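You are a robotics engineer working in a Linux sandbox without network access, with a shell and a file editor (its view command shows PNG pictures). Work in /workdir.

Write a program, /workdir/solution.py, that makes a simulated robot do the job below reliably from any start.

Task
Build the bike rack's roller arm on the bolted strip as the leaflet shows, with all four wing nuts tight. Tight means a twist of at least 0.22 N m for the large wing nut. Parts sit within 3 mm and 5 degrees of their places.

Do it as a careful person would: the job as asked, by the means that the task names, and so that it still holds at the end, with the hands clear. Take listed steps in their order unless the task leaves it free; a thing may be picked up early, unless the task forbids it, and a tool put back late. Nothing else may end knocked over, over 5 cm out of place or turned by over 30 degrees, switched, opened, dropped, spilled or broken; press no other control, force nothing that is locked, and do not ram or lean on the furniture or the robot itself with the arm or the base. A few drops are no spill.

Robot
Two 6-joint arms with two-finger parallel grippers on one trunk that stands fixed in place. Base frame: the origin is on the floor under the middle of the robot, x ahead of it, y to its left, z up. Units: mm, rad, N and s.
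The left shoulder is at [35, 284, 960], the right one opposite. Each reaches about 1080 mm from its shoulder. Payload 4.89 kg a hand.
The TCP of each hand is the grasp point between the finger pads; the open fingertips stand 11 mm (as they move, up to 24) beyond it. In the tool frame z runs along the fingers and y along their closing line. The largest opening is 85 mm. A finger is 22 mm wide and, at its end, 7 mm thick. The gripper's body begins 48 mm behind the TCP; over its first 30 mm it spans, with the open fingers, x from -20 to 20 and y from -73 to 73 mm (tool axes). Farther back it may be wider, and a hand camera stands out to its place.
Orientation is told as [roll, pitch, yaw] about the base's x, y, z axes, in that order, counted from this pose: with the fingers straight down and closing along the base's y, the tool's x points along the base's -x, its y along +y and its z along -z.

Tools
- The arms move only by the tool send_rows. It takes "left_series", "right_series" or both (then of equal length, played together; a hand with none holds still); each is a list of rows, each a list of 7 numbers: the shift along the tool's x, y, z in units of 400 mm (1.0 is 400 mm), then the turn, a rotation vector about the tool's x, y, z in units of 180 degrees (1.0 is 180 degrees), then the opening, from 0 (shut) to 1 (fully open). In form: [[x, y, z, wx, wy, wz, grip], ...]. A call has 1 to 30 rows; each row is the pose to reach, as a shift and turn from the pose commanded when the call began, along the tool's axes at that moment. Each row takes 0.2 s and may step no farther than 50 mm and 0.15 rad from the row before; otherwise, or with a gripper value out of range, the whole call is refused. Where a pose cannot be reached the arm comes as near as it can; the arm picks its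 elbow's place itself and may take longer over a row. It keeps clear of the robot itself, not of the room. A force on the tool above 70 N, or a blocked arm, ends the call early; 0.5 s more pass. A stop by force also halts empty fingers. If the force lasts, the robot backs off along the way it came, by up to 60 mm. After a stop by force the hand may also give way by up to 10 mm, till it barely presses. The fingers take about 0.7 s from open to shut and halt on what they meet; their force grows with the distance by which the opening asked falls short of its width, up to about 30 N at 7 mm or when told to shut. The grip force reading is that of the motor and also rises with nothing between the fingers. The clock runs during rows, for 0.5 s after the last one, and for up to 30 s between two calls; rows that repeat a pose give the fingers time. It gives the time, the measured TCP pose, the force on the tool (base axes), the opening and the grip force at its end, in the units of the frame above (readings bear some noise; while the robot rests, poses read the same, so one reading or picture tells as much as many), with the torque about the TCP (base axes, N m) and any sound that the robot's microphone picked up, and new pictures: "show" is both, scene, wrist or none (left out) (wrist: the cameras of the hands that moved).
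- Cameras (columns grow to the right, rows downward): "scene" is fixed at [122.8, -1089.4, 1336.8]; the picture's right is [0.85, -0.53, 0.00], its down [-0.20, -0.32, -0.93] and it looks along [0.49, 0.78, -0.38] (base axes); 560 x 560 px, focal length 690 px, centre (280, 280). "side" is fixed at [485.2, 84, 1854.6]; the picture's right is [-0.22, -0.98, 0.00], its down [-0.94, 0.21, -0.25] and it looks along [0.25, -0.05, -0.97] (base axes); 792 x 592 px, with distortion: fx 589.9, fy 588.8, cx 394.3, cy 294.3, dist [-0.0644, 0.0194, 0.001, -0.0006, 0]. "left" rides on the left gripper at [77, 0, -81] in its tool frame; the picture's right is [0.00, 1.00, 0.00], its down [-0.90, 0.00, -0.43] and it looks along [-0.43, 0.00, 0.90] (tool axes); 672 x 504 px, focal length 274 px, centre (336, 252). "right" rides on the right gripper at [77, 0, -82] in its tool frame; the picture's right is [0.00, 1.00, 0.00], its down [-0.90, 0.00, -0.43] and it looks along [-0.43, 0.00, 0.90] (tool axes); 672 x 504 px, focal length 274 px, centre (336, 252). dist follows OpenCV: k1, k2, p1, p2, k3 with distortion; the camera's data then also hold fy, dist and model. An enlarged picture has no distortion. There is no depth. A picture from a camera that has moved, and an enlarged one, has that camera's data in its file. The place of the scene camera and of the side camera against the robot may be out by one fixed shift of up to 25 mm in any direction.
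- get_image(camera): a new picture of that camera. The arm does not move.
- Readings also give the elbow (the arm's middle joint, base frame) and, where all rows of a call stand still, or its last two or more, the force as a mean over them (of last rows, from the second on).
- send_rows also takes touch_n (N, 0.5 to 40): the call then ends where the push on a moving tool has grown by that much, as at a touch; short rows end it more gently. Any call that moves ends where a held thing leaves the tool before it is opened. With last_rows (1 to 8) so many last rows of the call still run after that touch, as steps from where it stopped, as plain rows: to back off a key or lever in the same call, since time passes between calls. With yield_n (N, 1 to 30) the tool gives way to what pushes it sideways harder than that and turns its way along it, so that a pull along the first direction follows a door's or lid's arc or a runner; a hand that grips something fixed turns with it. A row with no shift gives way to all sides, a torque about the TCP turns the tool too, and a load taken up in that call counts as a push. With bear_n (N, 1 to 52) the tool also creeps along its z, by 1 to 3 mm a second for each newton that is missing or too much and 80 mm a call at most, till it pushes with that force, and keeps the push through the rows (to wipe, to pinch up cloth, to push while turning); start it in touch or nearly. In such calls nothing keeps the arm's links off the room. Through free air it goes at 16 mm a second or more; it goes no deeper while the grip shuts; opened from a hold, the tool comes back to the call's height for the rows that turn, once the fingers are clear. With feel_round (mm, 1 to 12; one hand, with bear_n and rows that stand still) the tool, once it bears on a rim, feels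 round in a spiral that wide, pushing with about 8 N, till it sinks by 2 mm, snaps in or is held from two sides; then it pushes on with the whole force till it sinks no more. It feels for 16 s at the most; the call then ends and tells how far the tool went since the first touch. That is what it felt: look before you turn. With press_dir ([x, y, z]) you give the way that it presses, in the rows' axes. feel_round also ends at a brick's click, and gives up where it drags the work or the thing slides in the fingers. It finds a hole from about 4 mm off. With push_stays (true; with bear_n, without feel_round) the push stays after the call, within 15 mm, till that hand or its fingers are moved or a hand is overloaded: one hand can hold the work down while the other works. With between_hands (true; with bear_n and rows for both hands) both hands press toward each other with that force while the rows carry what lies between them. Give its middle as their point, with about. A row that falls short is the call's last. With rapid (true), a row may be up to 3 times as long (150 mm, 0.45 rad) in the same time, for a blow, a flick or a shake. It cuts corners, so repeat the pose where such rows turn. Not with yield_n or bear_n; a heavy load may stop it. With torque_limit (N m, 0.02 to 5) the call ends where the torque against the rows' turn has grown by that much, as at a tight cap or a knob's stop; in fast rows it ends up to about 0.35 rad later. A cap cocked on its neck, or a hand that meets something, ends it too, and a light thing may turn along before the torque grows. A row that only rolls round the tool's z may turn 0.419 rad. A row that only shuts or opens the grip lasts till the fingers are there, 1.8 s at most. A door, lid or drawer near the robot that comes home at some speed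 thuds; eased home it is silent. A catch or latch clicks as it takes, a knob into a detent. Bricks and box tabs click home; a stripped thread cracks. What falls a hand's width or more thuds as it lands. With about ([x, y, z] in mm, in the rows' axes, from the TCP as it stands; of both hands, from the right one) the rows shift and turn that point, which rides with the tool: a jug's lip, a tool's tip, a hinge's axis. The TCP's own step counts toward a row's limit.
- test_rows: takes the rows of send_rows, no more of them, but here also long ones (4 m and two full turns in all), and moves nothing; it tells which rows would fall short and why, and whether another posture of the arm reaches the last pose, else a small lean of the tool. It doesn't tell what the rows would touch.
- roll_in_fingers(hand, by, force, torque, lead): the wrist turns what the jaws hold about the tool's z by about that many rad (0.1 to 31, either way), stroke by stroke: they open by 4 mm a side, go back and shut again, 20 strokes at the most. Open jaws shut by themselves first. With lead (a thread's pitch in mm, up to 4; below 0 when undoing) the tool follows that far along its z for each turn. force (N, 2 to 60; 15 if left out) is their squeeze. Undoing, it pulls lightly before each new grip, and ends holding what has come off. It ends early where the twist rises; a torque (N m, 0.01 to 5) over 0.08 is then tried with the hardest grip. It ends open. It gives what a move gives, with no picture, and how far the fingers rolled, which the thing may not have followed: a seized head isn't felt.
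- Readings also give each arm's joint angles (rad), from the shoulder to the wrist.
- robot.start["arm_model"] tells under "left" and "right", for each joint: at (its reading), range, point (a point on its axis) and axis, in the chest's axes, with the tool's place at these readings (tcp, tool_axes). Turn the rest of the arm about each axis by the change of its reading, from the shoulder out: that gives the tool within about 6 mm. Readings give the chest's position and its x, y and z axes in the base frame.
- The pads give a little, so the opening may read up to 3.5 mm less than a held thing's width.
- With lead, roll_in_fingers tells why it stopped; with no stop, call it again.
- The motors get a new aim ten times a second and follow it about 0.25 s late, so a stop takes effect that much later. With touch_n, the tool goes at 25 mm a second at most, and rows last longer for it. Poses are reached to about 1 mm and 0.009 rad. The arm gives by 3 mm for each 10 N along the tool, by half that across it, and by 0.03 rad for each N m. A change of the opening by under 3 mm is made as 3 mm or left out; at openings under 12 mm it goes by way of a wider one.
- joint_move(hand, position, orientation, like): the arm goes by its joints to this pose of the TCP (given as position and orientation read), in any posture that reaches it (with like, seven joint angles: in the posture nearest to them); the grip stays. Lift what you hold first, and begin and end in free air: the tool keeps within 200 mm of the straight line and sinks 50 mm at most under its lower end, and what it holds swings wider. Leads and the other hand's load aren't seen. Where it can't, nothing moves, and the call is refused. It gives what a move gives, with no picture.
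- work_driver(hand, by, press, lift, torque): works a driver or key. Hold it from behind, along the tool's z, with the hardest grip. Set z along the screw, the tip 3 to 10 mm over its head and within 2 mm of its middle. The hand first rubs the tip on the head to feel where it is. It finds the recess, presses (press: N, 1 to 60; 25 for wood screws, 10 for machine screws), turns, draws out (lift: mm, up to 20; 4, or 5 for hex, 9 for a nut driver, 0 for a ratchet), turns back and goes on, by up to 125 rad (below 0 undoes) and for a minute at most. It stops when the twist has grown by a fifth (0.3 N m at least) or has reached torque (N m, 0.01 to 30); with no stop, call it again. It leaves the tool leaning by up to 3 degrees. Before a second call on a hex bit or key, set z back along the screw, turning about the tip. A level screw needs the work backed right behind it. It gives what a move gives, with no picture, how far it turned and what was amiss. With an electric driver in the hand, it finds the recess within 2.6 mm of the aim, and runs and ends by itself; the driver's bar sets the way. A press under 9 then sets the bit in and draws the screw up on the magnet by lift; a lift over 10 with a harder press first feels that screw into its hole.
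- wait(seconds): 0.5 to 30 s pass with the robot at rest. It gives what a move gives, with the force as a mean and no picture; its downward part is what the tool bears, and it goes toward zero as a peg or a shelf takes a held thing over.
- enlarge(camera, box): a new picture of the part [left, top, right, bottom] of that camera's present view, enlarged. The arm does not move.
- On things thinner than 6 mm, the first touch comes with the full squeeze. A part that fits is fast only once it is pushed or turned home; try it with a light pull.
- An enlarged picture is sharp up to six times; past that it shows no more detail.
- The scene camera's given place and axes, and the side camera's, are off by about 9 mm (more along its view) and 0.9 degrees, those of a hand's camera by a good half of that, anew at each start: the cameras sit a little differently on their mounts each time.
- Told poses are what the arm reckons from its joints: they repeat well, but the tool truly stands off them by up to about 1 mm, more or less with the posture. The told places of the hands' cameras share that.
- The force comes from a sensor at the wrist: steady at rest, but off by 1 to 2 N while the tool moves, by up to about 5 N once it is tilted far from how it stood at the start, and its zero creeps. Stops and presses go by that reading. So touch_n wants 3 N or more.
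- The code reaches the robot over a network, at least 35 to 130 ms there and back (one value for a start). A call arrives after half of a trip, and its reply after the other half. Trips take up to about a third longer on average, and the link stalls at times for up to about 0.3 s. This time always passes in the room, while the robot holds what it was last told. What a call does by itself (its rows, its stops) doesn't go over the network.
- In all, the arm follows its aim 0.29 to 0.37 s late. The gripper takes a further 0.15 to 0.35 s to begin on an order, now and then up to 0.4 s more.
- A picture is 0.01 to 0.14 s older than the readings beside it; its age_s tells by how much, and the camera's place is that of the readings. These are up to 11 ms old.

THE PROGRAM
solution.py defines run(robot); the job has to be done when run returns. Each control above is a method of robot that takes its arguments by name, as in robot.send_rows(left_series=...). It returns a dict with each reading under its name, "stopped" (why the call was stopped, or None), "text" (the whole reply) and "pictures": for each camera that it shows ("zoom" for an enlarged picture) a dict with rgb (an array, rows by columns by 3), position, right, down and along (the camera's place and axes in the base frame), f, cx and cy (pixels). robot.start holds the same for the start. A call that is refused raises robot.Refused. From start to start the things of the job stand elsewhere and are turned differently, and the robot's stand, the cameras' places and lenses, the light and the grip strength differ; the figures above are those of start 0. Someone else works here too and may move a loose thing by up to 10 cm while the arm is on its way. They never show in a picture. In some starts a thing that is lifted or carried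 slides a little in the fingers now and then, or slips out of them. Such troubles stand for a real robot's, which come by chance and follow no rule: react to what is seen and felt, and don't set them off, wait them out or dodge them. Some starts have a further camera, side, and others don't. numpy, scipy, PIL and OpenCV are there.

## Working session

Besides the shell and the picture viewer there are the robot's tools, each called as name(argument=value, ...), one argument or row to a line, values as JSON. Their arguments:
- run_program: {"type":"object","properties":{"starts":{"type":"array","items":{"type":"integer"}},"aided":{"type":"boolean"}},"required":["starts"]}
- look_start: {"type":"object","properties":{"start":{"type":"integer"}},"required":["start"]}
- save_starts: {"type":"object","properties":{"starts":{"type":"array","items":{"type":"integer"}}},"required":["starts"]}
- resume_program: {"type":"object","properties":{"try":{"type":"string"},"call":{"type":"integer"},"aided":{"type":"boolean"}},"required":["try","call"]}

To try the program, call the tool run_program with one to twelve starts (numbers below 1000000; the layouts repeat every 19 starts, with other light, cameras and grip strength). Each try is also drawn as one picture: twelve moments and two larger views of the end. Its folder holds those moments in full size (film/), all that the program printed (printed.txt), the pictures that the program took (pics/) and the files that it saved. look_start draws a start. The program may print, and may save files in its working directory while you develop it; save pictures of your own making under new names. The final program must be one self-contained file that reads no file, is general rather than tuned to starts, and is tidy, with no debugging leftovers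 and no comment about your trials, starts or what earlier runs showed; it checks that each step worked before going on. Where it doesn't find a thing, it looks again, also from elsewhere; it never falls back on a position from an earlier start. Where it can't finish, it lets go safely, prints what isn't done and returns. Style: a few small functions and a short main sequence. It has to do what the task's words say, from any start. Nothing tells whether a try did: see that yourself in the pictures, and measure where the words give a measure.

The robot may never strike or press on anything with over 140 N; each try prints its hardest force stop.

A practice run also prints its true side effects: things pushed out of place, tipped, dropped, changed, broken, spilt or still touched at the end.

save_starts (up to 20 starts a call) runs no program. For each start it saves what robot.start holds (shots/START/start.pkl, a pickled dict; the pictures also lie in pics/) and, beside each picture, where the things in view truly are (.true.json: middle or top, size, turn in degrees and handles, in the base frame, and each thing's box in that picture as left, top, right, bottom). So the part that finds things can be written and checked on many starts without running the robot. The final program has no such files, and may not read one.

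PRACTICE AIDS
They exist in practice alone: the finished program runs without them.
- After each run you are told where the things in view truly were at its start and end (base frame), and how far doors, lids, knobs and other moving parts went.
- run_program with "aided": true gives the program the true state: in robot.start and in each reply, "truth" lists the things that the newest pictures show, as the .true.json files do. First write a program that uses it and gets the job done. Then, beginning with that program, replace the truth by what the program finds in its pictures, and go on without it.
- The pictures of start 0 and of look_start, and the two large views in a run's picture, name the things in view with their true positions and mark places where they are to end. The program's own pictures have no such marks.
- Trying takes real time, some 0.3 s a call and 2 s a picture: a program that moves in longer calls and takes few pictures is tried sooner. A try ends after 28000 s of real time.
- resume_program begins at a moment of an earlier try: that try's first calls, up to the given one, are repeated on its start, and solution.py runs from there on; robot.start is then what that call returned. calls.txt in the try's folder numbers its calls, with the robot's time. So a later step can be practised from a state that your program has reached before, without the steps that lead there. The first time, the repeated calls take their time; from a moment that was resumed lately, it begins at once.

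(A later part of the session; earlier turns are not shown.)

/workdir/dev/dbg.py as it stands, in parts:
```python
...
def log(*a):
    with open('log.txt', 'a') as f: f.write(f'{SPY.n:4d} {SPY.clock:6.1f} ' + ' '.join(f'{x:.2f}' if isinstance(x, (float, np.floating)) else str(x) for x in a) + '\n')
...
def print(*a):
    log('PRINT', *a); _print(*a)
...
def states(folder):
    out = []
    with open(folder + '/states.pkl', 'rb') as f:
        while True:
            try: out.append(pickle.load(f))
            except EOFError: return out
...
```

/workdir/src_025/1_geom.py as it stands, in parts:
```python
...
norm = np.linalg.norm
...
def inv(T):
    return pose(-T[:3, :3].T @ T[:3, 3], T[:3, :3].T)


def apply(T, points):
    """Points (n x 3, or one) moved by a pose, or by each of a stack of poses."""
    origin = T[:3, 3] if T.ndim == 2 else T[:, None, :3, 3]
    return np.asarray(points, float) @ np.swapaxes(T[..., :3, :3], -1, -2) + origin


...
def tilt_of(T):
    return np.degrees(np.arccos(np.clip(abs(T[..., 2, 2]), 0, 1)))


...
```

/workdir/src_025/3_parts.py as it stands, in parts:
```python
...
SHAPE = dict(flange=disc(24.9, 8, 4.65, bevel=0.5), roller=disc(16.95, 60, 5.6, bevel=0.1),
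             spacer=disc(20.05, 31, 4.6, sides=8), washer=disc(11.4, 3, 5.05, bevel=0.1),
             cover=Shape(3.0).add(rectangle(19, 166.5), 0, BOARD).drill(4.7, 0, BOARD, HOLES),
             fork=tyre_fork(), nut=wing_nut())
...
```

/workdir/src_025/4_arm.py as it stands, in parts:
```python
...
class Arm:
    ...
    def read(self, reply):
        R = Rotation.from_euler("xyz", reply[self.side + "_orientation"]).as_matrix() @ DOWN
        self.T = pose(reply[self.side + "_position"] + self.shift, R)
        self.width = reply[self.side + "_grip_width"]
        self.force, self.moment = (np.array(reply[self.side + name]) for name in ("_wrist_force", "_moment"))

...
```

run_program(
  starts=[124,119,120,121,122,125,126,129,130,131,6009,6018],
)

```text
start 124: the program ran to its end; ended at 1620 s after 684 calls; force stops 0; side effects: none; picture: runs/025_start124/film.png
truly, at the start (base frame, mm): tyre flange middle [751.0, 414.0, 756.0], turned -117.0 degrees; tyre flange middle [920.0, 433.0, 756.0], turned 150.0 degrees; oiled roller middle [795.0, 64.0, 782.0], turned 36.0 degrees; tyre flange middle [706.0, 310.0, 756.0], turned 18.0 degrees; tyre flange middle [838.0, 292.0, 756.0], turned 25.0 degrees; oiled roller middle [737.0, 185.0, 782.0], turned -96.0 degrees; short spacer middle [918.0, -246.0, 767.0], turned -108.0 degrees; short spacer middle [918.0, -366.0, 767.0], turned -17.0 degrees; short spacer middle [992.0, -293.0, 767.0], turned -78.0 degrees; short spacer middle [955.0, -431.0, 767.0], turned -90.0 degrees; tyre fork middle [942.0, 315.0, 771.0], turned -90.0 degrees; cover strip middle [970.0, -15.0, 771.0], turned -90.0 degrees; wide washer middle [870.0, -250.0, 765.0], turned -90.0 degrees; wide washer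 middle [870.0, -305.0, 765.0], turned -90.0 degrees; wide washer middle [870.0, -360.0, 765.0], turned -90.0 degrees; wide washer middle [870.0, -415.0, 765.0], turned -90.0 degrees
truly, at the end (base frame, mm): tyre flange middle [870.0, -156.0, 839.0], turned -14.0 degrees; tyre flange middle [870.0, 126.0, 839.0], turned 120.0 degrees; oiled roller middle [871.0, 127.0, 805.0], turned 30.0 degrees; tyre flange middle [870.0, -156.0, 771.0], turned 92.0 degrees; tyre flange middle [871.0, 127.0, 771.0], turned 6.0 degrees; oiled roller middle [871.0, -156.0, 805.0], turned -110.0 degrees; short spacer middle [870.0, 30.0, 782.0], turned 134.0 degrees; short spacer middle [870.0, -60.0, 782.0], turned -1.0 degrees; short spacer middle [871.0, 30.0, 828.0], turned -90.0 degrees; short spacer middle [870.0, -60.0, 828.0], turned -90.0 degrees; tyre fork middle [837.0, -15.0, 805.0], turned -90.0 degrees; cover strip middle [871.0, -16.0, 851.0], turned -90.0 degrees; wide washer middle [871.0, 127.0, 860.0], turned 178.0 degrees; wide washer middle [870.0, 30.0, 860.0], turned 177.0 degrees; wide washer middle [870.0, -59.0, 860.0], turned -74.0 degrees; wide washer middle [870.0, -156.0, 860.0], turned -74.0 degrees
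Trying again: the nut left the fingers.
Trying again: the nut left the fingers.
Trying again: the nut left the fingers.
Not done: no nut could be put on. Still to do: nut, nut, nut, nut.

start 119: the program ran to its end; ended at 2066 s after 731 calls; force stops 0; side effects: arm nut3 on the floor; picture: runs/025_start119/film.png
truly, at the start (base frame, mm): tyre flange middle [499.0, 384.0, 756.0], turned 123.0 degrees; tyre flange middle [528.0, 81.0, 756.0], turned -171.0 degrees; oiled roller middle [649.0, 167.0, 782.0], turned 37.0 degrees; tyre flange middle [674.0, 358.0, 756.0], turned -166.0 degrees; tyre flange middle [523.0, 284.0, 756.0], turned 11.0 degrees; oiled roller middle [614.0, 98.0, 782.0], turned 26.0 degrees; short spacer middle [510.0, -184.0, 767.0], turned -59.0 degrees; short spacer middle [801.0, -414.0, 767.0], turned -45.0 degrees; short spacer middle [523.0, -476.0, 767.0], turned 87.0 degrees; short spacer middle [587.0, -492.0, 767.0], turned 56.0 degrees; tyre fork middle [742.0, 265.0, 771.0], turned -90.0 degrees; cover strip middle [770.0, -65.0, 771.0], turned -90.0 degrees; wide washer middle [670.0, -300.0, 765.0], turned -90.0 degrees; wide washer middle [670.0, -355.0, 765.0], turned -90.0 degrees; wide washer middle [670.0, -410.0, 765.0], turned -90.0 degrees; wide washer middle [670.0, -465.0, 765.0], turned -90.0 degrees
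truly, at the end (base frame, mm): tyre flange middle [669.0, -206.0, 839.0], turned 79.0 degrees; tyre flange middle [670.0, 77.0, 771.0], turned -167.0 degrees; oiled roller middle [669.0, -206.0, 805.0], turned 29.0 degrees; tyre flange middle [670.0, 77.0, 839.0], turned -168.0 degrees; tyre flange middle [670.0, -207.0, 771.0], turned -33.0 degrees; oiled roller middle [671.0, 76.0, 805.0], turned 20.0 degrees; short spacer middle [670.0, -20.0, 782.0], turned -46.0 degrees; short spacer middle [671.0, -110.0, 782.0], turned -45.0 degrees; short spacer middle [669.0, -110.0, 828.0], turned 90.0 degrees; short spacer middle [671.0, -19.0, 828.0], turned 135.0 degrees; tyre fork middle [637.0, -65.0, 805.0], turned -90.0 degrees; cover strip middle [669.0, -64.0, 851.0], turned -90.0 degrees; wide washer middle [670.0, 76.0, 860.0], turned 179.0 degrees; wide washer middle [670.0, -20.0, 860.0], turned -80.0 degrees; wide washer middle [669.0, -110.0, 860.0], turned -72.0 degrees; wide washer middle [669.0, -206.0, 860.0], turned -63.0 degrees
Trying again: the nut left the fingers.
Trying again: no nut can be taken.
Trying again: no nut can be taken.
Trying again: no nut can be taken.
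Trying again: no nut can be taken.
Not done: no nut could be put on. Still to do: nut.

start 120: the program ran to its end; ended at 1608 s after 696 calls; force stops 0; side effects: none; picture: runs/025_start120/film.png
truly, at the start (base frame, mm): tyre flange middle [614.0, 268.0, 756.0], turned 29.0 degrees; tyre flange middle [490.0, 370.0, 756.0], turned 34.0 degrees; oiled roller middle [602.0, 45.0, 782.0], turned 135.0 degrees; tyre flange middle [738.0, 386.0, 756.0], turned -147.0 degrees; tyre flange middle [491.0, 243.0, 756.0], turned 53.0 degrees; oiled roller middle [546.0, 100.0, 782.0], turned -90.0 degrees; short spacer middle [557.0, -253.0, 767.0], turned 151.0 degrees; short spacer middle [755.0, -419.0, 767.0], turned -90.0 degrees; short spacer middle [755.0, -357.0, 767.0], turned -90.0 degrees; short spacer middle [747.0, -511.0, 767.0], turned 85.0 degrees; tyre fork middle [742.0, 265.0, 771.0], turned -90.0 degrees; cover strip middle [770.0, -65.0, 771.0], turned -90.0 degrees; wide washer middle [670.0, -300.0, 765.0], turned -90.0 degrees; wide washer middle [670.0, -355.0, 765.0], turned -90.0 degrees; wide washer middle [670.0, -410.0, 765.0], turned -90.0 degrees; wide washer middle [670.0, -465.0, 765.0], turned -90.0 degrees
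truly, at the end (base frame, mm): tyre flange middle [671.0, 76.0, 771.0], turned -153.0 degrees; tyre flange middle [669.0, -207.0, 839.0], turned -11.0 degrees; oiled roller middle [671.0, 76.0, 805.0], turned 138.0 degrees; tyre flange middle [670.0, 76.0, 839.0], turned -161.0 degrees; tyre flange middle [669.0, -207.0, 771.0], turned 0.0 degrees; oiled roller middle [668.0, -207.0, 805.0], turned -102.0 degrees; short spacer middle [670.0, -21.0, 782.0], turned 140.0 degrees; short spacer middle [671.0, -20.0, 828.0], turned -45.0 degrees; short spacer middle [669.0, -110.0, 782.0], turned -91.0 degrees; short spacer middle [669.0, -110.0, 828.0], turned 90.0 degrees; tyre fork middle [636.0, -65.0, 805.0], turned -90.0 degrees; cover strip middle [670.0, -65.0, 851.0], turned -91.0 degrees; wide washer middle [669.0, -207.0, 860.0], turned -16.0 degrees; wide washer middle [670.0, 76.0, 860.0], turned -93.0 degrees; wide washer middle [670.0, -21.0, 860.0], turned -73.0 degrees; wide washer middle [670.0, -110.0, 860.0], turned -96.0 degrees
Trying again: the flange left the fingers.
Trying again: the spacer left the fingers.
Trying again: the nut left the fingers.
The roller arm is built and its wing nuts are tight.

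start 121: the program ran to its end; ended at 1590 s after 704 calls; force stops 0; side effects: none; picture: runs/025_start121/film.png
truly, at the start (base frame, mm): tyre flange middle [693.0, 453.0, 753.0], turned -172.0 degrees; tyre flange middle [809.0, 374.0, 756.0], turned -73.0 degrees; oiled roller middle [876.0, 198.0, 782.0], turned 96.0 degrees; tyre flange middle [765.0, 289.0, 756.0], turned -46.0 degrees; tyre flange middle [676.0, 104.0, 756.0], turned -136.0 degrees; oiled roller middle [694.0, 222.0, 782.0], turned -145.0 degrees; short spacer middle [905.0, -245.0, 767.0], turned -90.0 degrees; short spacer middle [894.0, -370.0, 767.0], turned -113.0 degrees; short spacer middle [752.0, -313.0, 767.0], turned -88.0 degrees; short spacer middle [932.0, -307.0, 767.0], turned 52.0 degrees; tyre fork middle [892.0, 315.0, 771.0], turned -90.0 degrees; cover strip middle [920.0, -15.0, 771.0], turned -90.0 degrees; wide washer middle [820.0, -250.0, 765.0], turned -90.0 degrees; wide washer middle [820.0, -305.0, 765.0], turned -90.0 degrees; wide washer middle [820.0, -360.0, 765.0], turned -90.0 degrees; wide washer middle [820.0, -415.0, 765.0], turned -90.0 degrees
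truly, at the end (base frame, mm): tyre flange middle [821.0, 127.0, 839.0], turned 120.0 degrees; tyre flange middle [820.0, -157.0, 771.0], turned 121.0 degrees; oiled roller middle [821.0, -157.0, 805.0], turned -75.0 degrees; tyre flange middle [820.0, -157.0, 839.0], turned 70.0 degrees; tyre flange middle [821.0, 126.0, 771.0], turned -136.0 degrees; oiled roller middle [822.0, 127.0, 805.0], turned -75.0 degrees; short spacer middle [820.0, 30.0, 782.0], turned -89.0 degrees; short spacer middle [819.0, -60.0, 828.0], turned -90.0 degrees; short spacer middle [820.0, -59.0, 782.0], turned -89.0 degrees; short spacer middle [821.0, 30.0, 828.0], turned 46.0 degrees; tyre fork middle [787.0, -15.0, 805.0], turned -90.0 degrees; cover strip middle [821.0, -15.0, 851.0], turned -90.0 degrees; wide washer middle [820.0, -156.0, 860.0], turned -125.0 degrees; wide washer middle [821.0, 126.0, 860.0], turned 164.0 degrees; wide washer middle [820.0, -60.0, 860.0], turned -16.0 degrees; wide washer middle [821.0, 30.0, 860.0], turned -78.0 degrees
Trying again: the flange could not be lined up with its bolt.
Trying again: the fingers missed the nut.
The roller arm is built and its wing nuts are tight.

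start 122: the program ran to its end; ended at 1455 s after 627 calls; force stops 0; side effects: none; picture: runs/025_start122/film.png
truly, at the start (base frame, mm): tyre flange middle [896.0, 478.0, 756.0], turned 92.0 degrees; tyre flange middle [813.0, 449.0, 756.0], turned 134.0 degrees; oiled roller middle [769.0, 207.0, 782.0], turned 1.0 degrees; tyre flange middle [663.0, 293.0, 756.0], turned -113.0 degrees; tyre flange middle [758.0, 356.0, 756.0], turned -76.0 degrees; oiled roller middle [730.0, 143.0, 782.0], turned 100.0 degrees; short spacer middle [731.0, -153.0, 767.0], turned 152.0 degrees; short spacer middle [669.0, -377.0, 767.0], turned -109.0 degrees; short spacer middle [738.0, -250.0, 767.0], turned -56.0 degrees; short spacer middle [896.0, -251.0, 767.0], turned -15.0 degrees; tyre fork middle [892.0, 365.0, 771.0], turned -90.0 degrees; cover strip middle [920.0, 35.0, 771.0], turned -90.0 degrees; wide washer middle [820.0, -200.0, 765.0], turned -90.0 degrees; wide washer middle [820.0, -255.0, 765.0], turned -90.0 degrees; wide washer middle [820.0, -310.0, 765.0], turned -90.0 degrees; wide washer middle [820.0, -365.0, 765.0], turned -90.0 degrees
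truly, at the end (base frame, mm): tyre flange middle [819.0, -106.0, 839.0], turned 60.0 degrees; tyre flange middle [820.0, 176.0, 839.0], turned 120.0 degrees; oiled roller middle [820.0, 176.0, 805.0], turned -5.0 degrees; tyre flange middle [820.0, -106.0, 771.0], turned -100.0 degrees; tyre flange middle [820.0, 177.0, 771.0], turned -93.0 degrees; oiled roller middle [820.0, -106.0, 805.0], turned 139.0 degrees; short spacer middle [820.0, 80.0, 782.0], turned 180.0 degrees; short spacer middle [820.0, -10.0, 828.0], turned -91.0 degrees; short spacer middle [821.0, 81.0, 828.0], turned -136.0 degrees; short spacer middle [821.0, -10.0, 782.0], turned 0.0 degrees; tyre fork middle [787.0, 36.0, 805.0], turned -91.0 degrees; cover strip middle [820.0, 36.0, 851.0], turned 89.0 degrees; wide washer middle [820.0, 177.0, 860.0], turned -126.0 degrees; wide washer middle [820.0, 80.0, 860.0], turned -168.0 degrees; wide washer middle [820.0, -10.0, 860.0], turned -58.0 degrees; wide washer middle [819.0, -105.0, 860.0], turned -94.0 degrees
Trying again: the roller is not where it was.
Trying again: the flange left the fingers.
Trying again: the nut left the fingers.
The roller arm is built and its wing nuts are tight.

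start 125: the program ran to its end; ended at 2472 s after 821 calls; force stops 0; side effects: none; picture: runs/025_start125/film.png
truly, at the start (base frame, mm): tyre flange middle [613.0, 221.0, 756.0], turned 168.0 degrees; tyre flange middle [730.0, 447.0, 756.0], turned -114.0 degrees; oiled roller middle [640.0, 87.0, 782.0], turned -87.0 degrees; tyre flange middle [603.0, 434.0, 756.0], turned -169.0 degrees; tyre flange middle [702.0, 338.0, 756.0], turned 145.0 degrees; oiled roller middle [792.0, 210.0, 782.0], turned 47.0 degrees; short spacer middle [652.0, -153.0, 767.0], turned -172.0 degrees; short spacer middle [701.0, -387.0, 767.0], turned 3.0 degrees; short spacer middle [828.0, -391.0, 767.0], turned 21.0 degrees; short spacer middle [837.0, -453.0, 767.0], turned 150.0 degrees; tyre fork middle [842.0, 315.0, 771.0], turned -90.0 degrees; cover strip middle [870.0, -15.0, 771.0], turned -90.0 degrees; wide washer middle [770.0, -250.0, 765.0], turned -90.0 degrees; wide washer middle [770.0, -305.0, 765.0], turned -90.0 degrees; wide washer middle [770.0, -360.0, 765.0], turned -90.0 degrees; wide washer middle [770.0, -415.0, 765.0], turned -90.0 degrees
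truly, at the end (base frame, mm): tyre flange middle [771.0, 127.0, 771.0], turned -179.0 degrees; tyre flange middle [770.0, -156.0, 839.0], turned 165.0 degrees; oiled roller middle [770.0, -158.0, 805.0], turned -93.0 degrees; tyre flange middle [771.0, 127.0, 839.0], turned 158.0 degrees; tyre flange middle [770.0, -157.0, 771.0], turned -150.0 degrees; oiled roller middle [771.0, 127.0, 805.0], turned 39.0 degrees; short spacer middle [770.0, 30.0, 782.0], turned -135.0 degrees; short spacer middle [770.0, -60.0, 782.0], turned -1.0 degrees; short spacer middle [771.0, 29.0, 828.0], turned 135.0 degrees; short spacer middle [771.0, -61.0, 828.0], turned 180.0 degrees; tyre fork middle [737.0, -15.0, 805.0], turned -90.0 degrees; cover strip middle [771.0, -15.0, 851.0], turned -90.0 degrees; wide washer middle [770.0, -157.0, 860.0], turned -50.0 degrees; wide washer middle [771.0, 126.0, 860.0], turned -93.0 degrees; wide washer middle [770.0, 30.0, 860.0], turned -72.0 degrees; wide washer middle [770.0, -60.0, 860.0], turned -70.0 degrees
Trying again: the nut is not where it was.
Trying again: the fingers missed the nut.
Trying again: the nut left the fingers.
Trying again: the nut left the fingers.
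Trying again: the fingers missed the nut.
Trying again: no nut can be taken.
Trying again: no nut can be taken.
Trying again: the fingers missed the nut.
Trying again: the fingers missed the nut.
Trying again: no nut can be taken.
Not done: no nut could be put on. Still to do: nut.

start 126: the program ran to its end; ended at 804 s after 343 calls; force stops 0; side effects: arm spacer10 on the floor; picture: runs/025_start126/film.png
truly, at the start (base frame, mm): tyre flange middle [589.0, 382.0, 756.0], turned -146.0 degrees; tyre flange middle [759.0, 380.0, 756.0], turned 89.0 degrees; oiled roller middle [665.0, 150.0, 782.0], turned 88.0 degrees; tyre flange middle [634.0, 230.0, 756.0], turned 29.0 degrees; tyre flange middle [744.0, 301.0, 756.0], turned 18.0 degrees; oiled roller middle [713.0, 37.0, 782.0], turned 156.0 degrees; short spacer middle [599.0, -489.0, 767.0], turned -71.0 degrees; short spacer middle [855.0, -419.0, 767.0], turned -90.0 degrees; short spacer middle [660.0, -463.0, 767.0], turned -18.0 degrees; short spacer middle [875.0, -502.0, 767.0], turned 77.0 degrees; tyre fork middle [842.0, 265.0, 771.0], turned -90.0 degrees; cover strip middle [870.0, -65.0, 771.0], turned -90.0 degrees; wide washer middle [770.0, -300.0, 765.0], turned -90.0 degrees; wide washer middle [770.0, -355.0, 765.0], turned -90.0 degrees; wide washer middle [770.0, -410.0, 765.0], turned -90.0 degrees; wide washer middle [770.0, -465.0, 765.0], turned -90.0 degrees
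truly, at the end (base frame, mm): tyre flange middle [770.0, -206.0, 839.0], turned -38.0 degrees; tyre flange middle [770.0, 77.0, 839.0], turned 62.0 degrees; oiled roller middle [771.0, -207.0, 805.0], turned 56.0 degrees; tyre flange middle [770.0, 77.0, 771.0], turned 29.0 degrees; tyre flange middle [771.0, -206.0, 771.0], turned 118.0 degrees; oiled roller middle [770.0, 77.0, 805.0], turned 165.0 degrees; short spacer middle [770.0, -20.0, 828.0], turned -44.0 degrees; short spacer middle [-259.0, 924.0, 18.0], turned 144.0 degrees; short spacer middle [770.0, -20.0, 782.0], turned -2.0 degrees; short spacer middle [770.0, -110.0, 782.0], turned 90.0 degrees; tyre fork middle [737.0, -65.0, 805.0], turned -90.0 degrees; cover strip middle [870.0, -65.0, 771.0], turned -90.0 degrees; wide washer middle [770.0, -300.0, 765.0], turned -90.0 degrees; wide washer middle [770.0, -355.0, 765.0], turned -90.0 degrees; wide washer middle [770.0, -410.0, 765.0], turned -90.0 degrees; wide washer middle [770.0, -465.0, 765.0], turned -90.0 degrees
Trying again: the spacer left the fingers.
Trying again: the spacer left the fingers.
Trying again: the spacer is not where it was.
Trying again: no spacer can be taken.
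Trying again: there is no room for the spacer.
Trying again: the spacer is not where it was.
Trying again: the spacer is not where it was.
Trying again: the fingers missed the spacer.
Trying again: no spacer can be taken.
Not done: no spacer could be put on. Still to do: spacer, cover, washer, washer, washer, washer, nut, nut, nut, nut.

start 129: the program ran to its end; ended at 1429 s after 653 calls; force stops 0; side effects: none; picture: runs/025_start129/film.png
truly, at the start (base frame, mm): tyre flange middle [562.0, 423.0, 756.0], turned 30.0 degrees; tyre flange middle [680.0, 395.0, 756.0], turned -90.0 degrees; oiled roller middle [617.0, 214.0, 782.0], turned -49.0 degrees; tyre flange middle [556.0, 313.0, 756.0], turned -169.0 degrees; tyre flange middle [761.0, 429.0, 756.0], turned 1.0 degrees; oiled roller middle [653.0, 52.0, 782.0], turned 177.0 degrees; short spacer middle [570.0, -96.0, 767.0], turned 163.0 degrees; short spacer middle [810.0, -338.0, 767.0], turned 83.0 degrees; short spacer middle [653.0, -367.0, 767.0], turned 129.0 degrees; short spacer middle [829.0, -431.0, 767.0], turned 150.0 degrees; tyre fork middle [792.0, 315.0, 771.0], turned -90.0 degrees; cover strip middle [820.0, -15.0, 771.0], turned -90.0 degrees; wide washer middle [720.0, -250.0, 765.0], turned -90.0 degrees; wide washer middle [720.0, -305.0, 765.0], turned -90.0 degrees; wide washer middle [720.0, -360.0, 765.0], turned -90.0 degrees; wide washer middle [720.0, -415.0, 765.0], turned -90.0 degrees
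truly, at the end (base frame, mm): tyre flange middle [720.0, -156.0, 839.0], turned -3.0 degrees; tyre flange middle [719.0, -156.0, 771.0], turned -134.0 degrees; oiled roller middle [720.0, -156.0, 805.0], turned -78.0 degrees; tyre flange middle [721.0, 127.0, 771.0], turned 170.0 degrees; tyre flange middle [721.0, 127.0, 839.0], turned 1.0 degrees; oiled roller middle [722.0, 127.0, 805.0], turned 171.0 degrees; short spacer middle [721.0, 30.0, 782.0], turned -180.0 degrees; short spacer middle [720.0, -60.0, 782.0], turned 90.0 degrees; short spacer middle [720.0, 30.0, 828.0], turned -180.0 degrees; short spacer middle [720.0, -60.0, 828.0], turned -180.0 degrees; tyre fork middle [688.0, -14.0, 805.0], turned -90.0 degrees; cover strip middle [719.0, -15.0, 851.0], turned -90.0 degrees; wide washer middle [721.0, 127.0, 860.0], turned 179.0 degrees; wide washer middle [720.0, 30.0, 860.0], turned -92.0 degrees; wide washer middle [720.0, -59.0, 860.0], turned -47.0 degrees; wide washer middle [719.0, -156.0, 860.0], turned -93.0 degrees
Trying again: the flange is not where it was.
The roller arm is built and its wing nuts are tight.

start 130: the program ran to its end; ended at 1541 s after 706 calls; force stops 0; side effects: none; picture: runs/025_start130/film.png
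truly, at the start (base frame, mm): tyre flange middle [854.0, 329.0, 756.0], turned 53.0 degrees; tyre flange middle [699.0, 336.0, 756.0], turned -33.0 degrees; oiled roller middle [688.0, 63.0, 782.0], turned 136.0 degrees; tyre flange middle [680.0, 171.0, 756.0], turned 94.0 degrees; tyre flange middle [790.0, 172.0, 756.0], turned -109.0 degrees; oiled roller middle [729.0, 3.0, 782.0], turned -81.0 degrees; short spacer middle [672.0, -333.0, 767.0], turned 115.0 degrees; short spacer middle [905.0, -469.0, 767.0], turned -90.0 degrees; short spacer middle [871.0, -366.0, 767.0], turned 65.0 degrees; short spacer middle [770.0, -563.0, 767.0], turned 42.0 degrees; tyre fork middle [892.0, 215.0, 771.0], turned -90.0 degrees; cover strip middle [920.0, -115.0, 771.0], turned -90.0 degrees; wide washer middle [820.0, -350.0, 765.0], turned -90.0 degrees; wide washer middle [820.0, -405.0, 765.0], turned -90.0 degrees; wide washer middle [820.0, -460.0, 765.0], turned -90.0 degrees; wide washer middle [820.0, -515.0, 765.0], turned -90.0 degrees
truly, at the end (base frame, mm): tyre flange middle [821.0, 26.0, 839.0], turned 37.0 degrees; tyre flange middle [820.0, -257.0, 839.0], turned 61.0 degrees; oiled roller middle [820.0, -257.0, 805.0], turned 97.0 degrees; tyre flange middle [819.0, -256.0, 771.0], turned 67.0 degrees; tyre flange middle [821.0, 27.0, 771.0], turned -118.0 degrees; oiled roller middle [821.0, 26.0, 805.0], turned -62.0 degrees; short spacer middle [820.0, -161.0, 782.0], turned 135.0 degrees; short spacer middle [820.0, -70.0, 828.0], turned -90.0 degrees; short spacer middle [820.0, -71.0, 782.0], turned 89.0 degrees; short spacer middle [820.0, -161.0, 828.0], turned 45.0 degrees; tyre fork middle [788.0, -115.0, 805.0], turned -90.0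 degrees; cover strip middle [821.0, -116.0, 851.0], turned -90.0 degrees; wide washer middle [820.0, 26.0, 860.0], turned -179.0 degrees; wide washer middle [820.0, -70.0, 860.0], turned -90.0 degrees; wide washer middle [821.0, -160.0, 860.0], turned -71.0 degrees; wide washer middle [819.0, -257.0, 860.0], turned -79.0 degrees
Trying again: the flange could not be lined up with its bolt.
Trying again: the fork left the fingers.
Trying again: the nut left the fingers.
Trying again: the nut left the fingers.
Trying again: the nut left the fingers.
The roller arm is built and its wing nuts are tight.

start 131: the program ran to its end; ended at 1435 s after 635 calls; force stops 0; side effects: none; picture: runs/025_start131/film.png
truly, at the start (base frame, mm): tyre flange middle [869.0, 271.0, 756.0], turned -74.0 degrees; tyre flange middle [692.0, 223.0, 756.0], turned 44.0 degrees; oiled roller middle [692.0, 52.0, 782.0], turned -27.0 degrees; tyre flange middle [668.0, 145.0, 756.0], turned -169.0 degrees; tyre flange middle [653.0, -121.0, 756.0], turned -159.0 degrees; oiled roller middle [752.0, 17.0, 782.0], turned 99.0 degrees; short spacer middle [745.0, -380.0, 767.0], turned -4.0 degrees; short spacer middle [934.0, -523.0, 767.0], turned -26.0 degrees; short spacer middle [767.0, -538.0, 767.0], turned 103.0 degrees; short spacer middle [871.0, -490.0, 767.0], turned 63.0 degrees; tyre fork middle [892.0, 165.0, 771.0], turned -90.0 degrees; cover strip middle [920.0, -165.0, 771.0], turned -90.0 degrees; wide washer middle [820.0, -400.0, 765.0], turned -90.0 degrees; wide washer middle [820.0, -455.0, 765.0], turned -90.0 degrees; wide washer middle [820.0, -510.0, 765.0], turned -90.0 degrees; wide washer middle [820.0, -565.0, 765.0],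 turned -90.0 degrees
truly, at the end (base frame, mm): tyre flange middle [820.0, -306.0, 839.0], turned 138.0 degrees; tyre flange middle [820.0, -24.0, 839.0], turned 13.0 degrees; oiled roller middle [820.0, -306.0, 805.0], turned -58.0 degrees; tyre flange middle [820.0, -307.0, 771.0], turned 149.0 degrees; tyre flange middle [821.0, -23.0, 771.0], turned -154.0 degrees; oiled roller middle [821.0, -25.0, 805.0], turned 86.0 degrees; short spacer middle [820.0, -121.0, 782.0], turned 0.0 degrees; short spacer middle [820.0, -121.0, 828.0], turned 0.0 degrees; short spacer middle [819.0, -211.0, 828.0], turned 135.0 degrees; short spacer middle [820.0, -211.0, 782.0], turned 89.0 degrees; tyre fork middle [788.0, -166.0, 805.0], turned -90.0 degrees; cover strip middle [820.0, -166.0, 851.0], turned -90.0 degrees; wide washer middle [820.0, -24.0, 860.0], turned -165.0 degrees; wide washer middle [820.0, -121.0, 860.0], turned -87.0 degrees; wide washer middle [819.0, -210.0, 860.0], turned -74.0 degrees; wide washer middle [819.0, -306.0, 860.0], turned -153.0 degrees
Trying again: the nut is not where it was.
The roller arm is built and its wing nuts are tight.

start 6009: the program ran to its end; ended at 705 s after 326 calls; force stops 0; side effects: none; picture: runs/025_start6009/film.png
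truly, at the start (base frame, mm): tyre flange middle [499.0, 384.0, 756.0], turned 123.0 degrees; tyre flange middle [528.0, 81.0, 756.0], turned -171.0 degrees; oiled roller middle [649.0, 167.0, 782.0], turned 37.0 degrees; tyre flange middle [674.0, 358.0, 756.0], turned -166.0 degrees; tyre flange middle [523.0, 284.0, 756.0], turned 11.0 degrees; oiled roller middle [614.0, 98.0, 782.0], turned 26.0 degrees; short spacer middle [510.0, -184.0, 767.0], turned -59.0 degrees; short spacer middle [801.0, -414.0, 767.0], turned -45.0 degrees; short spacer middle [523.0, -476.0, 767.0], turned 87.0 degrees; short spacer middle [587.0, -492.0, 767.0], turned 56.0 degrees; tyre fork middle [742.0, 265.0, 771.0], turned -90.0 degrees; cover strip middle [770.0, -65.0, 771.0], turned -90.0 degrees; wide washer middle [670.0, -300.0, 765.0], turned -90.0 degrees; wide washer middle [670.0, -355.0, 765.0], turned -90.0 degrees; wide washer middle [670.0, -410.0, 765.0], turned -90.0 degrees; wide washer middle [670.0, -465.0, 765.0], turned -90.0 degrees
truly, at the end (base frame, mm): tyre flange middle [670.0, -207.0, 839.0], turned 66.0 degrees; tyre flange middle [670.0, 77.0, 771.0], turned 176.0 degrees; oiled roller middle [672.0, -207.0, 805.0], turned 15.0 degrees; tyre flange middle [670.0, 77.0, 839.0], turned -168.0 degrees; tyre flange middle [671.0, -207.0, 771.0], turned -5.0 degrees; oiled roller middle [671.0, 77.0, 805.0], turned 58.0 degrees; short spacer middle [670.0, -20.0, 782.0], turned -45.0 degrees; short spacer middle [671.0, -111.0, 782.0], turned -45.0 degrees; short spacer middle [671.0, -110.0, 828.0], turned 90.0 degrees; short spacer middle [670.0, -20.0, 828.0], turned 135.0 degrees; tyre fork middle [637.0, -66.0, 805.0], turned 90.0 degrees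; cover strip middle [669.0, -65.0, 851.0], turned -90.0 degrees; wide washer middle [670.0, -300.0, 765.0], turned -90.0 degrees; wide washer middle [670.0, -355.0, 765.0], turned -90.0 degrees; wide washer middle [670.0, -410.0, 765.0], turned -90.0 degrees; wide washer middle [670.0, -465.0, 765.0], turned -90.0 degrees
Trying again: the flange is not where it was.
Trying again: the roller left the fingers.
Trying again: the flange left the fingers.
Trying again: dropped.
Trying again: dropped.
Trying again: dropped.
CRASH

start 6018: the program ran to its end; ended at 1180 s after 326 calls; force stops 0; side effects: none; picture: runs/025_start6018/film.png
truly, at the start (base frame, mm): tyre flange middle [630.0, 304.0, 752.0], turned -70.0 degrees; tyre flange middle [724.0, 260.0, 756.0], turned -173.0 degrees; oiled roller middle [760.0, -86.0, 782.0], turned 53.0 degrees; tyre flange middle [654.0, -50.0, 756.0], turned 175.0 degrees; tyre flange middle [810.0, 131.0, 756.0], turned 89.0 degrees; oiled roller middle [717.0, 62.0, 782.0], turned -5.0 degrees; short spacer middle [969.0, -448.0, 763.0], turned -11.0 degrees; short spacer middle [800.0, -617.0, 767.0], turned -80.0 degrees; short spacer middle [905.0, -457.0, 767.0], turned -90.0 degrees; short spacer middle [869.0, -572.0, 767.0], turned -11.0 degrees; tyre fork middle [892.0, 165.0, 771.0], turned -90.0 degrees; cover strip middle [920.0, -165.0, 771.0], turned -90.0 degrees; wide washer middle [820.0, -400.0, 765.0], turned -90.0 degrees; wide washer middle [820.0, -455.0, 765.0], turned -90.0 degrees; wide washer middle [820.0, -510.0, 765.0], turned -90.0 degrees; wide washer middle [820.0, -565.0, 765.0], turned -90.0 degrees
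truly, at the end (base frame, mm): tyre flange middle [821.0, -306.0, 839.0], turned 9.0 degrees; tyre flange middle [821.0, -24.0, 839.0], turned -179.0 degrees; oiled roller middle [821.0, -24.0, 805.0], turned 57.0 degrees; tyre flange middle [821.0, -307.0, 771.0], turned 162.0 degrees; tyre flange middle [820.0, -24.0, 771.0], turned 91.0 degrees; oiled roller middle [821.0, -306.0, 805.0], turned -37.0 degrees; short spacer middle [969.0, -448.0, 763.0], turned -10.0 degrees; short spacer middle [800.0, -617.0, 767.0], turned -80.0 degrees; short spacer middle [820.0, -121.0, 782.0], turned -89.0 degrees; short spacer middle [820.0, -210.0, 782.0], turned -2.0 degrees; tyre fork middle [776.0, 11.0, 809.0], turned -65.0 degrees; cover strip middle [920.0, -165.0, 771.0], turned -90.0 degrees; wide washer middle [820.0, -400.0, 765.0], turned -90.0 degrees; wide washer middle [820.0, -455.0, 765.0], turned -90.0 degrees; wide washer middle [820.0, -510.0, 765.0], turned -90.0 degrees; wide washer middle [820.0, -565.0, 765.0], turned -90.0 degrees
Trying again: dropped.
Trying again: no fork can be taken.
Trying again: something is in the way of the fork.
Trying again: dropped.
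Trying again: something is in the way of the fork.
Trying again: something is in the way of the fork.
Trying again: something is in the way of the fork.
Trying again: something is in the way of the fork.
Not done: no fork could be put on. Still to do: fork, spacer, spacer, cover, washer, washer, washer, washer, nut, nut, nut, nut.
```

```bash
cd /workdir
for s in 124 119 125 126; do python3 dev/sum.py runs/025_start$s | cut -c1-900 | (if [ $s = 126 ]; then tail -n 5; else tail -n 6; fi); echo; done
```

```text
11co@200/483 Rcot43 l.89 l.88 w+1.2 h.79 b.65 s.89 
12wa@214/514 Rwat30 l.98 l.96 w-1.3 h.97 b.97 s.99 
13wa@231/550 Rwat15 l.76 l.84 w+0.0 h.79 b.88 s.92 
14wa@248/584 Rwat0 l.78 l.82 w-0.8 h.79 b.81 s.79 
15wa@264/611 Rwat0 l.78 l.84 w-0.8 h.77 b.83 s.77 
16nu@280/638 Lnut0R40 l.70r18e-1 replan Rnut0R40 l.75r-18e-0 replan Rnut0R40 l.74r-20e-1 replan Rnut18R l.82r-18e0 l.86 w-0.5 h.77 T4.8 l.86r18e1 Lnut18R l.74r18e-1 l.75 w-0.8 h.74 T4.7 l.84r-18e1 Rnut0R40 l.73r-20e1 replan Rnut20R l.75r-21e-1 l.78 w-0.5 h.66 T4.4 l.85r-18e0 Rnut20R l.69r-20e0 l.76 w-0.8 <nut left fingers.#345> * odd- * odd- * Rnut20R l.73r21e1 l.71 w-0.5 h.84 T4.3 l.82r-18e1 Rnut18R l.82r-18e0 l.81 w-0.5 h.85 T5.5 l.88r19e1 Lnut18R l.79r18e0 l.83 w-0.5 h.78 T4.6 l.81r-18e1 Rnut18R l.82r-18e-1 l.84 w-0.5 h.72 <nut left fingers.#425> * Rnut0R40 l.76r17e-0 replan Rnut13R40L l.76r18e-0 l.74 T2. w+0.2 h.74 T4.3 l.72r-18e-0 Rnut14R40L l.73r-18e-0 l.75 T2.4 w+0.2 h.72 T4.3 l.73r17e-0 Lnut19R l.81r18e0 l.84 w-0.8 h.77 T4.4 l.81r0e-2 Rnut28R40L l.83r-18e-1 l.83 w-0.1 h.73 T4.3 l.79r19e1 Rnut18R l.84r-18e0 l.83 w-0.5 h.78 T5.1 l.87r18e2 Rnut17R l.77r19e1 l.80 w-0.8 h.79 T4.6 l.87

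14wa@263/550 Rwat0 l.79 l.81 w-1.2 h.82 b.86 s.83 
15wa@279/576 Rwat0 l.75 l.83 w-0.2 h.80 b.83 s.79 
16nu@294/601 Rnut0R40 l.80r-17e-0 replan Rnut0R40 l.75r-18e0 replan Rnut0R40 l.76r-18e0 replan Rnut13R40L l.79r-18e-0 l.78 w+0.5 h.63 T4.3 l.72r0e90 Rnut0 l.69r1e89 l.73 w+0.3 h.72 b.75 T1.9 stop [T 82.0deg M0.75] 
17nu@376/795 Rnut14R40L l.77r-18e0 l.76 T2.3 w+0.1 h.62 T5. l.75r-0e90 Rnut0 l.72r1e89 l.75 w+0.3 h.74 b.66 stop [T 84.4deg M0.83] 
18nu@454/967 Rnut14R40L l.76r-18e1 l.75 T2.3 w+0.1 h.58 <nut left fingers.#467> * odd- * odd- * odd- * odd- * odd- * odd- * odd- * odd- * odd- Rnut15R40L l.73r18e-0 l.72 T2.8 w+0.1 h.58 T5.6 l.74r0e90 Rnut0 l.70r-1e89 l.71 w+0.3 h.73 b.83 stop [T 51.1deg M0.73] 
19nu@585/1382 <no nut can be taken.#585> * odd- * odd- * odd- * odd- * odd- * odd- * odd- * odd- <no nut can be taken.#633> * odd- * odd- * odd- * odd- * odd- * odd- * odd- * odd- <no nut can be taken.#681> * odd- * odd- * odd- * odd- * odd- * odd- * odd- * odd- <no nut can be taken.#729> <Not done: no nut could be put on. Stil#729> END

14wa@236/521 Rwat0 l.76 l.81 w-1.3 h.78 b.81 s.80 
15wa@252/549 Rwat15 l.80 l.84 w-0.5 h.75 b.79 s.80 
16nu@268/574 Rnut0R40 l.74r-17e-0 replan Rnut0R40 l.76r18e0 replan Rnut13R40L l.73r-18e-0 l.74 w+0.7 h.48 T3.2 l.71r-0e90 Rnut0 l.71r1e89 l.15 <nut gone.#293> * odd- * odd- * odd- * odd- * odd- * odd- * odd- * odd- * odd- Lnut29R l.58r3e87 l.63 w+0.2 h.69 T5.3 l.68r1e89 Lnut1 l.73r1e89 l.71 w+0.2 h.69 b.72 T2.1 stop [T 65.0deg M0.74] 
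17nu@408/1057 Rnut14R40 l.71r20e1 l.71 <missed nut.#417> * odd- * odd- * odd- * odd- * odd- * odd- * odd- * odd- * odd- Rnut14R40L l.77r18e-0 l.74 T2.3 w+0.2 <nut left fingers.#473> * odd- * odd- * odd- * odd- * odd- * odd- * odd- * odd- * odd- Rnut0R40 l.75r18e-0 replan Rnut14R40L l.75r19e0 l.75 T2.2 w+0.2 <nut left fingers.#534> * odd- * odd- * odd- * odd- * odd- * odd- * odd- * odd- * odd- Rnut15R40L l.80r-18e-0 l.75 T2.2 w+0.2 h.60 T3.8 l.72r0e90 Rnut0 l.69r-1e89 l.73 w+0.2 h.74 b.65 T3.1 stop [T 52.4deg M0.76] 
18nu@654/1939 Rnut14R40L l.71r19e0 l.72 w+0.2 h.59 T4.4 l.70r-0e89 Rnut1 l.72r1e89 l.74 w+0.2 h.72 b.83 T2.8 stop [T 56.0deg M0.73] 
19nu@717/2099 Rnut18R l.64r-20e1 l.68 <missed nut.#727> * odd- * <no nut can be taken.#737> * odd- * Rnut22R l.66r-20e-0 l.80 replan <no nut can be taken.#752> * odd- * Rnut24R l.61r-19e-0 l.62 <missed nut.#772> * odd- * odd- * odd- * Rnut40R l.66r10e-37 l.82 <missed nut.#803> * odd- * odd- * <no nut can be taken.#819> <Not done: no nut could be put on. Stil#819> END

6sp@116/263 Rspt1 l.89 l.85 w-0.2 <spacer left fingers.#125> * Rspt0 l.84 l.85 w-0.2 <spacer left fingers.#137> * Rspt1 l.09 <spacer gone.#147> * Rspt1 l.87 l.85 w-0.2 h.79 b.84 s.68 
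7sp@168/378 Rspt1 l.87 l.76 w-0.2 h.77 b.80 s.75 
8fo@181/409 Lfot0 l.70 l.73 w+0.2 h.66 b.67 s.66 
9sp@197/449 Rspt1 l.84 l.82 w+0.3 h.81 b.88 s.81 
10sp@214/487 <no spacer can be taken.#214> * Rspt19R l.82 w+1.9 h.64! <there is no room for spacer.#228> * odd+ * Lspt60 l.72 replan Lspt25R l.51 replan Lspt4R l.21 <spacer gone.#246> * odd+ * Lspt60 l.72 replan Lspt22R l.50 replan Lspt63 l.74 replan Lspt26R l.55 replan Lspt5R l.57 replan Lspt38 l.56 replan Rspt42 l.38 <spacer gone.#276> * odd+ * Rspt1R l.56 <missed spacer.#291> * odd- * odd- * odd- * odd- * odd+ * * odd- * odd- * odd- * odd- <no spacer can be taken.#341> <Not done: no spacer could be put on. S#341> END
```

```bash
cd /workdir; cat dev/s3.py; grep -h "left the" runs/025_*/log.txt | wc -l; for d in runs/025_*; do echo $d; grep -B3 "left the fingers" $d/log.txt | cut -c1-170 | grep -v settle | grep "pick\|PRINT\|SOUND\|STOP"; done | head -120
```

```text
exec(open('dev/rp.py').read())
for a in sys.argv[1:]:
    f,c=a.split(':'); c=int(c); S=states('runs/'+f); L=[l.split() for l in open('runs/'+f+'/calls.txt')]; t={int(w[0]):float(w[1]) for w in L if w[0].isdigit()}
    pre=[s for s in S if s['call']<c and s['tag']=='locate'][-1]; k,T=pre['loose'][pre['index']][:2]; F=inv(pre['frame'])
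    post=[s for s in S if s['call']>c and s['tag']=='locate'][0]; k2,T2=post['loose'][post['index']][:2]
    print(a,k,'from',apply(F,apply(T,SHAPE[k].centre)).round(),'found',k2,apply(F,apply(T2,SHAPE[k2].centre)).round(),'tilt %.0f'%tilt_of(T2),'call len %.1f'%(t[c]-t[c-1]),'since look %.1f'%(t[c]-t[pre['call']]), c-pre['call'])
21
runs/025_start119
 463  988.4   picked True w 39.90 of 39.80
 467 1001.9 PRINT Trying again: the nut left the fingers.
runs/025_start120
  20   61.2   picked True w 48.50 of 50
  23   66.5 PRINT Trying again: the flange left the fingers.
 162  345.7   picked True w 36.60 of 37
 163  347.4 PRINT Trying again: the spacer left the fingers.
 417  883.1   picked True w 16.60 of 16.50
 418  887.6 SOUND heard: thud
 418  887.6 PRINT Trying again: the nut left the fingers.
runs/025_start121
runs/025_start122
 115  264.8   picked True w 48.80 of 50
 116  266.6 PRINT Trying again: the flange left the fingers.
 320  694.4   picked True w 40.00 of 39.80
 324  708.2 PRINT Trying again: the nut left the fingers.
runs/025_start124
 344  803.8   picked True w 10.90 of 11.70
 345  805.4 PRINT Trying again: the nut left the fingers.
 422 1016.2   picked True w 11.20 of 11.70
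 425 1022.4 PRINT Trying again: the nut left the fingers.
 623 1487.3   picked True w 11.20 of 11.70
 627 1498.7 PRINT Trying again: the nut left the fingers.
runs/025_start125
 472 1311.5   picked True w 40.00 of 39.80
 473 1313.4 PRINT Trying again: the nut left the fingers.
 533 1550.6   picked True w 40.00 of 39.80
 534 1552.9 SOUND heard: thud
 534 1552.9 PRINT Trying again: the nut left the fingers.
runs/025_start126
 124  284.9   picked True w 36.80 of 37
 125  288.7 SOUND heard: thud
 125  288.7 PRINT Trying again: the spacer left the fingers.
 136  303.9   picked True w 36.80 of 37
 137  307.6 PRINT Trying again: the spacer left the fingers.
runs/025_start129
runs/025_start130
 176  391.2   picked True w 40.80 of 40.30
 177  393.5 SOUND heard: thud
 177  393.5 PRINT Trying again: the fork left the fingers.
 428  935.1   picked True w 40.00 of 39.80
 429  936.8 PRINT Trying again: the nut left the fingers.
 604 1332.4   picked True w 16.80 of 16.50
 605 1335.0 SOUND heard: thud
 605 1335.0 PRINT Trying again: the nut left the fingers.
 619 1352.6   picked True w 17.20 of 16.50
 620 1356.9 SOUND heard: thud
 620 1356.9 PRINT Trying again: the nut left the fingers.
runs/025_start131
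runs/025_start6009
  96  219.6   picked True w 34.80 of 34.50
  97  221.3 PRINT Trying again: the roller left the fingers.
 166  362.9   picked True w 49.20 of 50
 167  366.3 SOUND heard: thud
 167  366.3 PRINT Trying again: the flange left the fingers.
runs/025_start6018
```

```bash
cd /workdir; cat > dev/s5.py <<'E'
# all real slips: where from, where the hand was, where found
exec(open('dev/rp.py').read())
for f in sorted(glob.glob('runs/02[145]_start*')):
    if not os.path.exists(f+'/log.txt'): continue
    lines=[l.split() for l in open(f+'/log.txt') if l.split() and l.split()[0].isdigit()]
    slips=[int(w[0]) for w in lines if 'left the fingers' in ' '.join(w)]
    lifts=sum(1 for w in lines if w[2:4]==['picked','True'])
    if not slips: print(f[5:],'lifts',lifts,'none'); continue
    print(f[5:],'lifts',lifts)
    S=states(f); L=[l.split() for l in open(f+'/calls.txt')]; t={int(w[0]):float(w[1]) for w in L if w[0].isdigit()}
    for c in slips:
        pk=[w for w in lines if w[2:4]==['picked','True'] and int(w[0])<=c][-1]
        pre=[s for s in S if s['call']<=int(pk[0]) and s['tag']=='locate'][-1]; k,T=pre['loose'][pre['index']][:2]; F=inv(pre['frame'])
        p0=apply(F,apply(T,SHAPE[k].centre))
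        nxt=[s for s in S if s['call']>c and s['tag'] in('locate','fill')]
        old=[apply(F,apply(q[1],SHAPE[k].centre)) for i,q in enumerate(pre['loose']) if q[0]==k and i!=pre['index']]
        new=[(apply(F,apply(q[1],SHAPE[k].centre)),tilt_of(q[1]),q[2]) for q in (nxt[0]['loose'] if nxt else []) if q[0]==k]
        new=[n for n in new if all(norm(n[0]-o)>12 for o in old)]
        print('   ',c,k,'w',pk[7],'calls',c-int(pk[0]),'after %.1f s'%(t[c]-t[int(pk[0])]),'last call %.1f'%(t[c]-t[c-1]),'from',p0.round(),'found',[((n[0]-p0).round().tolist(),round(n[1]),round(float(n[2]),2)) for n in new])
E
OMP_NUM_THREADS=1 timeout 500 python3 dev/s5.py
```

```text
021_start104 lifts 25 none
021_start5136 lifts 35 none
021_start5138 lifts 40 none
021_start5141 lifts 39 none
021_start5142 lifts 37
    633 nut w 39.80 calls 3 after 9.3 s last call 3.4 from [-181. -182.    8.] found [([53.0, 153.0, -0.0], 90, 0.71)]
    815 nut w 16.50 calls 1 after 4.6 s last call 4.6 from [-110.  123.   11.] found [([31.0, 23.0, -3.0], 64, 0.88)]
021_start5145 lifts 46
    642 washer w 24 calls 1 after 1.4 s last call 1.4 from [  -3. -260.    1.] found [([-8.0, 5.0, 0.0], 0, 0.9)]
    654 washer w 24 calls 1 after 4.1 s last call 4.1 from [ -11. -255.    1.] found [([12.0, 114.0, 108.0], 9, 0.67)]
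021_start5146 lifts 44 none
021_start95 lifts 24 none
021_start96 lifts 26
    571 nut w 39.80 calls 1 after 4.0 s last call 4.0 from [-104. -176.    8.] found [([-36.0, 9.0, -1.0], 90, 0.73)]
021_start97 lifts 27
    90 roller w 34.50 calls 1 after 1.9 s last call 1.9 from [-65.  82.  32.] found [([0.0, -1.0, 1.0], 1, 0.72)]
    135 flange w 50 calls 1 after 3.4 s last call 3.4 from [-93. 380.   4.] found [([22.0, -97.0, 0.0], 0, 0.77)]
021_start98 lifts 24 none
021_start99 lifts 25 none
024_start105 lifts 11 none
024_start108 lifts 27
    446 nut w 39.80 calls 1 after 3.9 s last call 3.9 from [ -66. -364.    8.] found [([-42.0, 112.0, -1.0], 90, 0.75)]
    569 nut w 16.50 calls 1 after 2.2 s last call 2.2 from [-124. -179.   10.] found [([-1.0, 1.0, 1.0], 1, 0.75)]
024_start109 lifts 24 none
024_start113 lifts 24 none
024_start5016 lifts 9 none
024_start5017 lifts 23
    75 roller w 34.50 calls 1 after 1.7 s last call 1.7 from [-122.  147.   32.] found [([3.0, -7.0, 1.0], 1, 0.71)]
024_start5019 lifts 15 none
024_start5020 lifts 15
    101 roller w 34.50 calls 1 after 1.9 s last call 1.9 from [-132.   80.   32.] found [([0.0, 1.0, 1.0], 1, 0.69)]
    360 fork w 40.30 calls 1 after 2.2 s last call 2.2 from [ 73. 331.  19.] found [([-10.0, 79.0, -5.0], 9, 0.83)]
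024_start5021 lifts 11 none
024_start5023 lifts 31
    340 washer w 24 calls 1 after 1.2 s last call 1.2 from [ -11. -217.    0.] found [([-6.0, -2.0, 1.0], 1, 0.84)]
024_start5025 lifts 30 none
024_start5033 lifts 10 none
025_start119 lifts 24
    467 nut w 39.80 calls 4 after 13.5 s last call 3.5 from [-128. -279.    8.] found []
025_start120 lifts 28
    23 flange w 50 calls 3 after 5.3 s last call 1.2 from [-57. 334.   4.] found [([117.0, -180.0, 0.0], 0, 0.76)]
    163 spacer w 37 calls 1 after 1.7 s last call 1.7 from [  83. -291.   16.] found [([-8.0, 9.0, -0.0], 0, 0.87)]
    418 nut w 16.50 calls 1 after 4.5 s last call 4.5 from [-124. -180.   11.] found [([44.0, 51.0, 0.0], 0, 0.77)]
025_start121 lifts 27 none
025_start122 lifts 25
    116 flange w 50 calls 1 after 1.8 s last call 1.8 from [ 77. 443.   4.] found [([-1.0, 1.0, -1.0], 2, 0.77)]
    324 nut w 39.80 calls 4 after 13.8 s last call 3.1 from [-143. -115.    8.] found [([21.0, -63.0, 3.0], 1, 0.68)]
025_start124 lifts 39
    345 nut w 11.70 calls 1 after 1.6 s last call 1.6 from [ -79. -452.    8.] found [([-1.0, 0.0, 0.0], 89, 0.73)]
    425 nut w 11.70 calls 3 after 6.2 s last call 2.5 from [ -81. -274.    8.] found [([-49.0, 23.0, 0.0], 90, 0.76)]
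    627 nut w 11.70 calls 4 after 11.4 s last call 2.8 from [-130.  174.    8.] found [([-0.0, 3.0, -0.0], 90, 0.77)]
025_start125 lifts 25
    473 nut w 39.80 calls 1 after 1.9 s last call 1.9 from [-148. -431.    8.] found [([2.0, 16.0, -0.0], 90, 0.75)]
    534 nut w 39.80 calls 1 after 2.3 s last call 2.3 from [-146. -416.    8.] found [([-52.0, 6.0, -5.0], 89, 0.55)]
025_start126 lifts 13
    125 spacer w 37 calls 1 after 3.8 s last call 3.8 from [  85. -354.   16.] found [([-26.0, 165.0, 0.0], 0, 0.84)]
    137 spacer w 37 calls 1 after 3.7 s last call 3.7 from [  59. -189.   16.] found [([-3.0, 170.0, 3.0], 89, 0.71)]
025_start129 lifts 25 none
025_start130 lifts 29
    177 fork w 40.30 calls 1 after 2.3 s last call 2.3 from [ 73. 329.  20.] found [([-5.0, -7.0, 0.0], 1, 0.85)]
    429 nut w 39.80 calls 1 after 1.7 s last call 1.7 from [ -57. -326.    8.] found [([-40.0, -18.0, -0.0], 63, 0.68)]
    605 nut w 16.50 calls 1 after 2.6 s last call 2.6 from [ -79. -280.   10.] found [([-0.0, 1.0, 1.0], 1, 0.74)]
    620 nut w 16.50 calls 1 after 4.3 s last call 4.3 from [ -79. -279.   11.] found [([19.0, 35.0, 1.0], 1, 0.75)]
025_start131 lifts 26 none
025_start6009 lifts 18
    97 roller w 34.50 calls 1 after 1.7 s last call 1.7 from [-60. 162.  32.] found [([8.0, -2.0, -2.0], 0, 0.62)]
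    167 flange w 50 calls 1 after 3.4 s last call 3.4 from [-172.  449.    4.] found [([31.0, -91.0, 0.0], 0, 0.78)]
025_start6018 lifts 10 none
```

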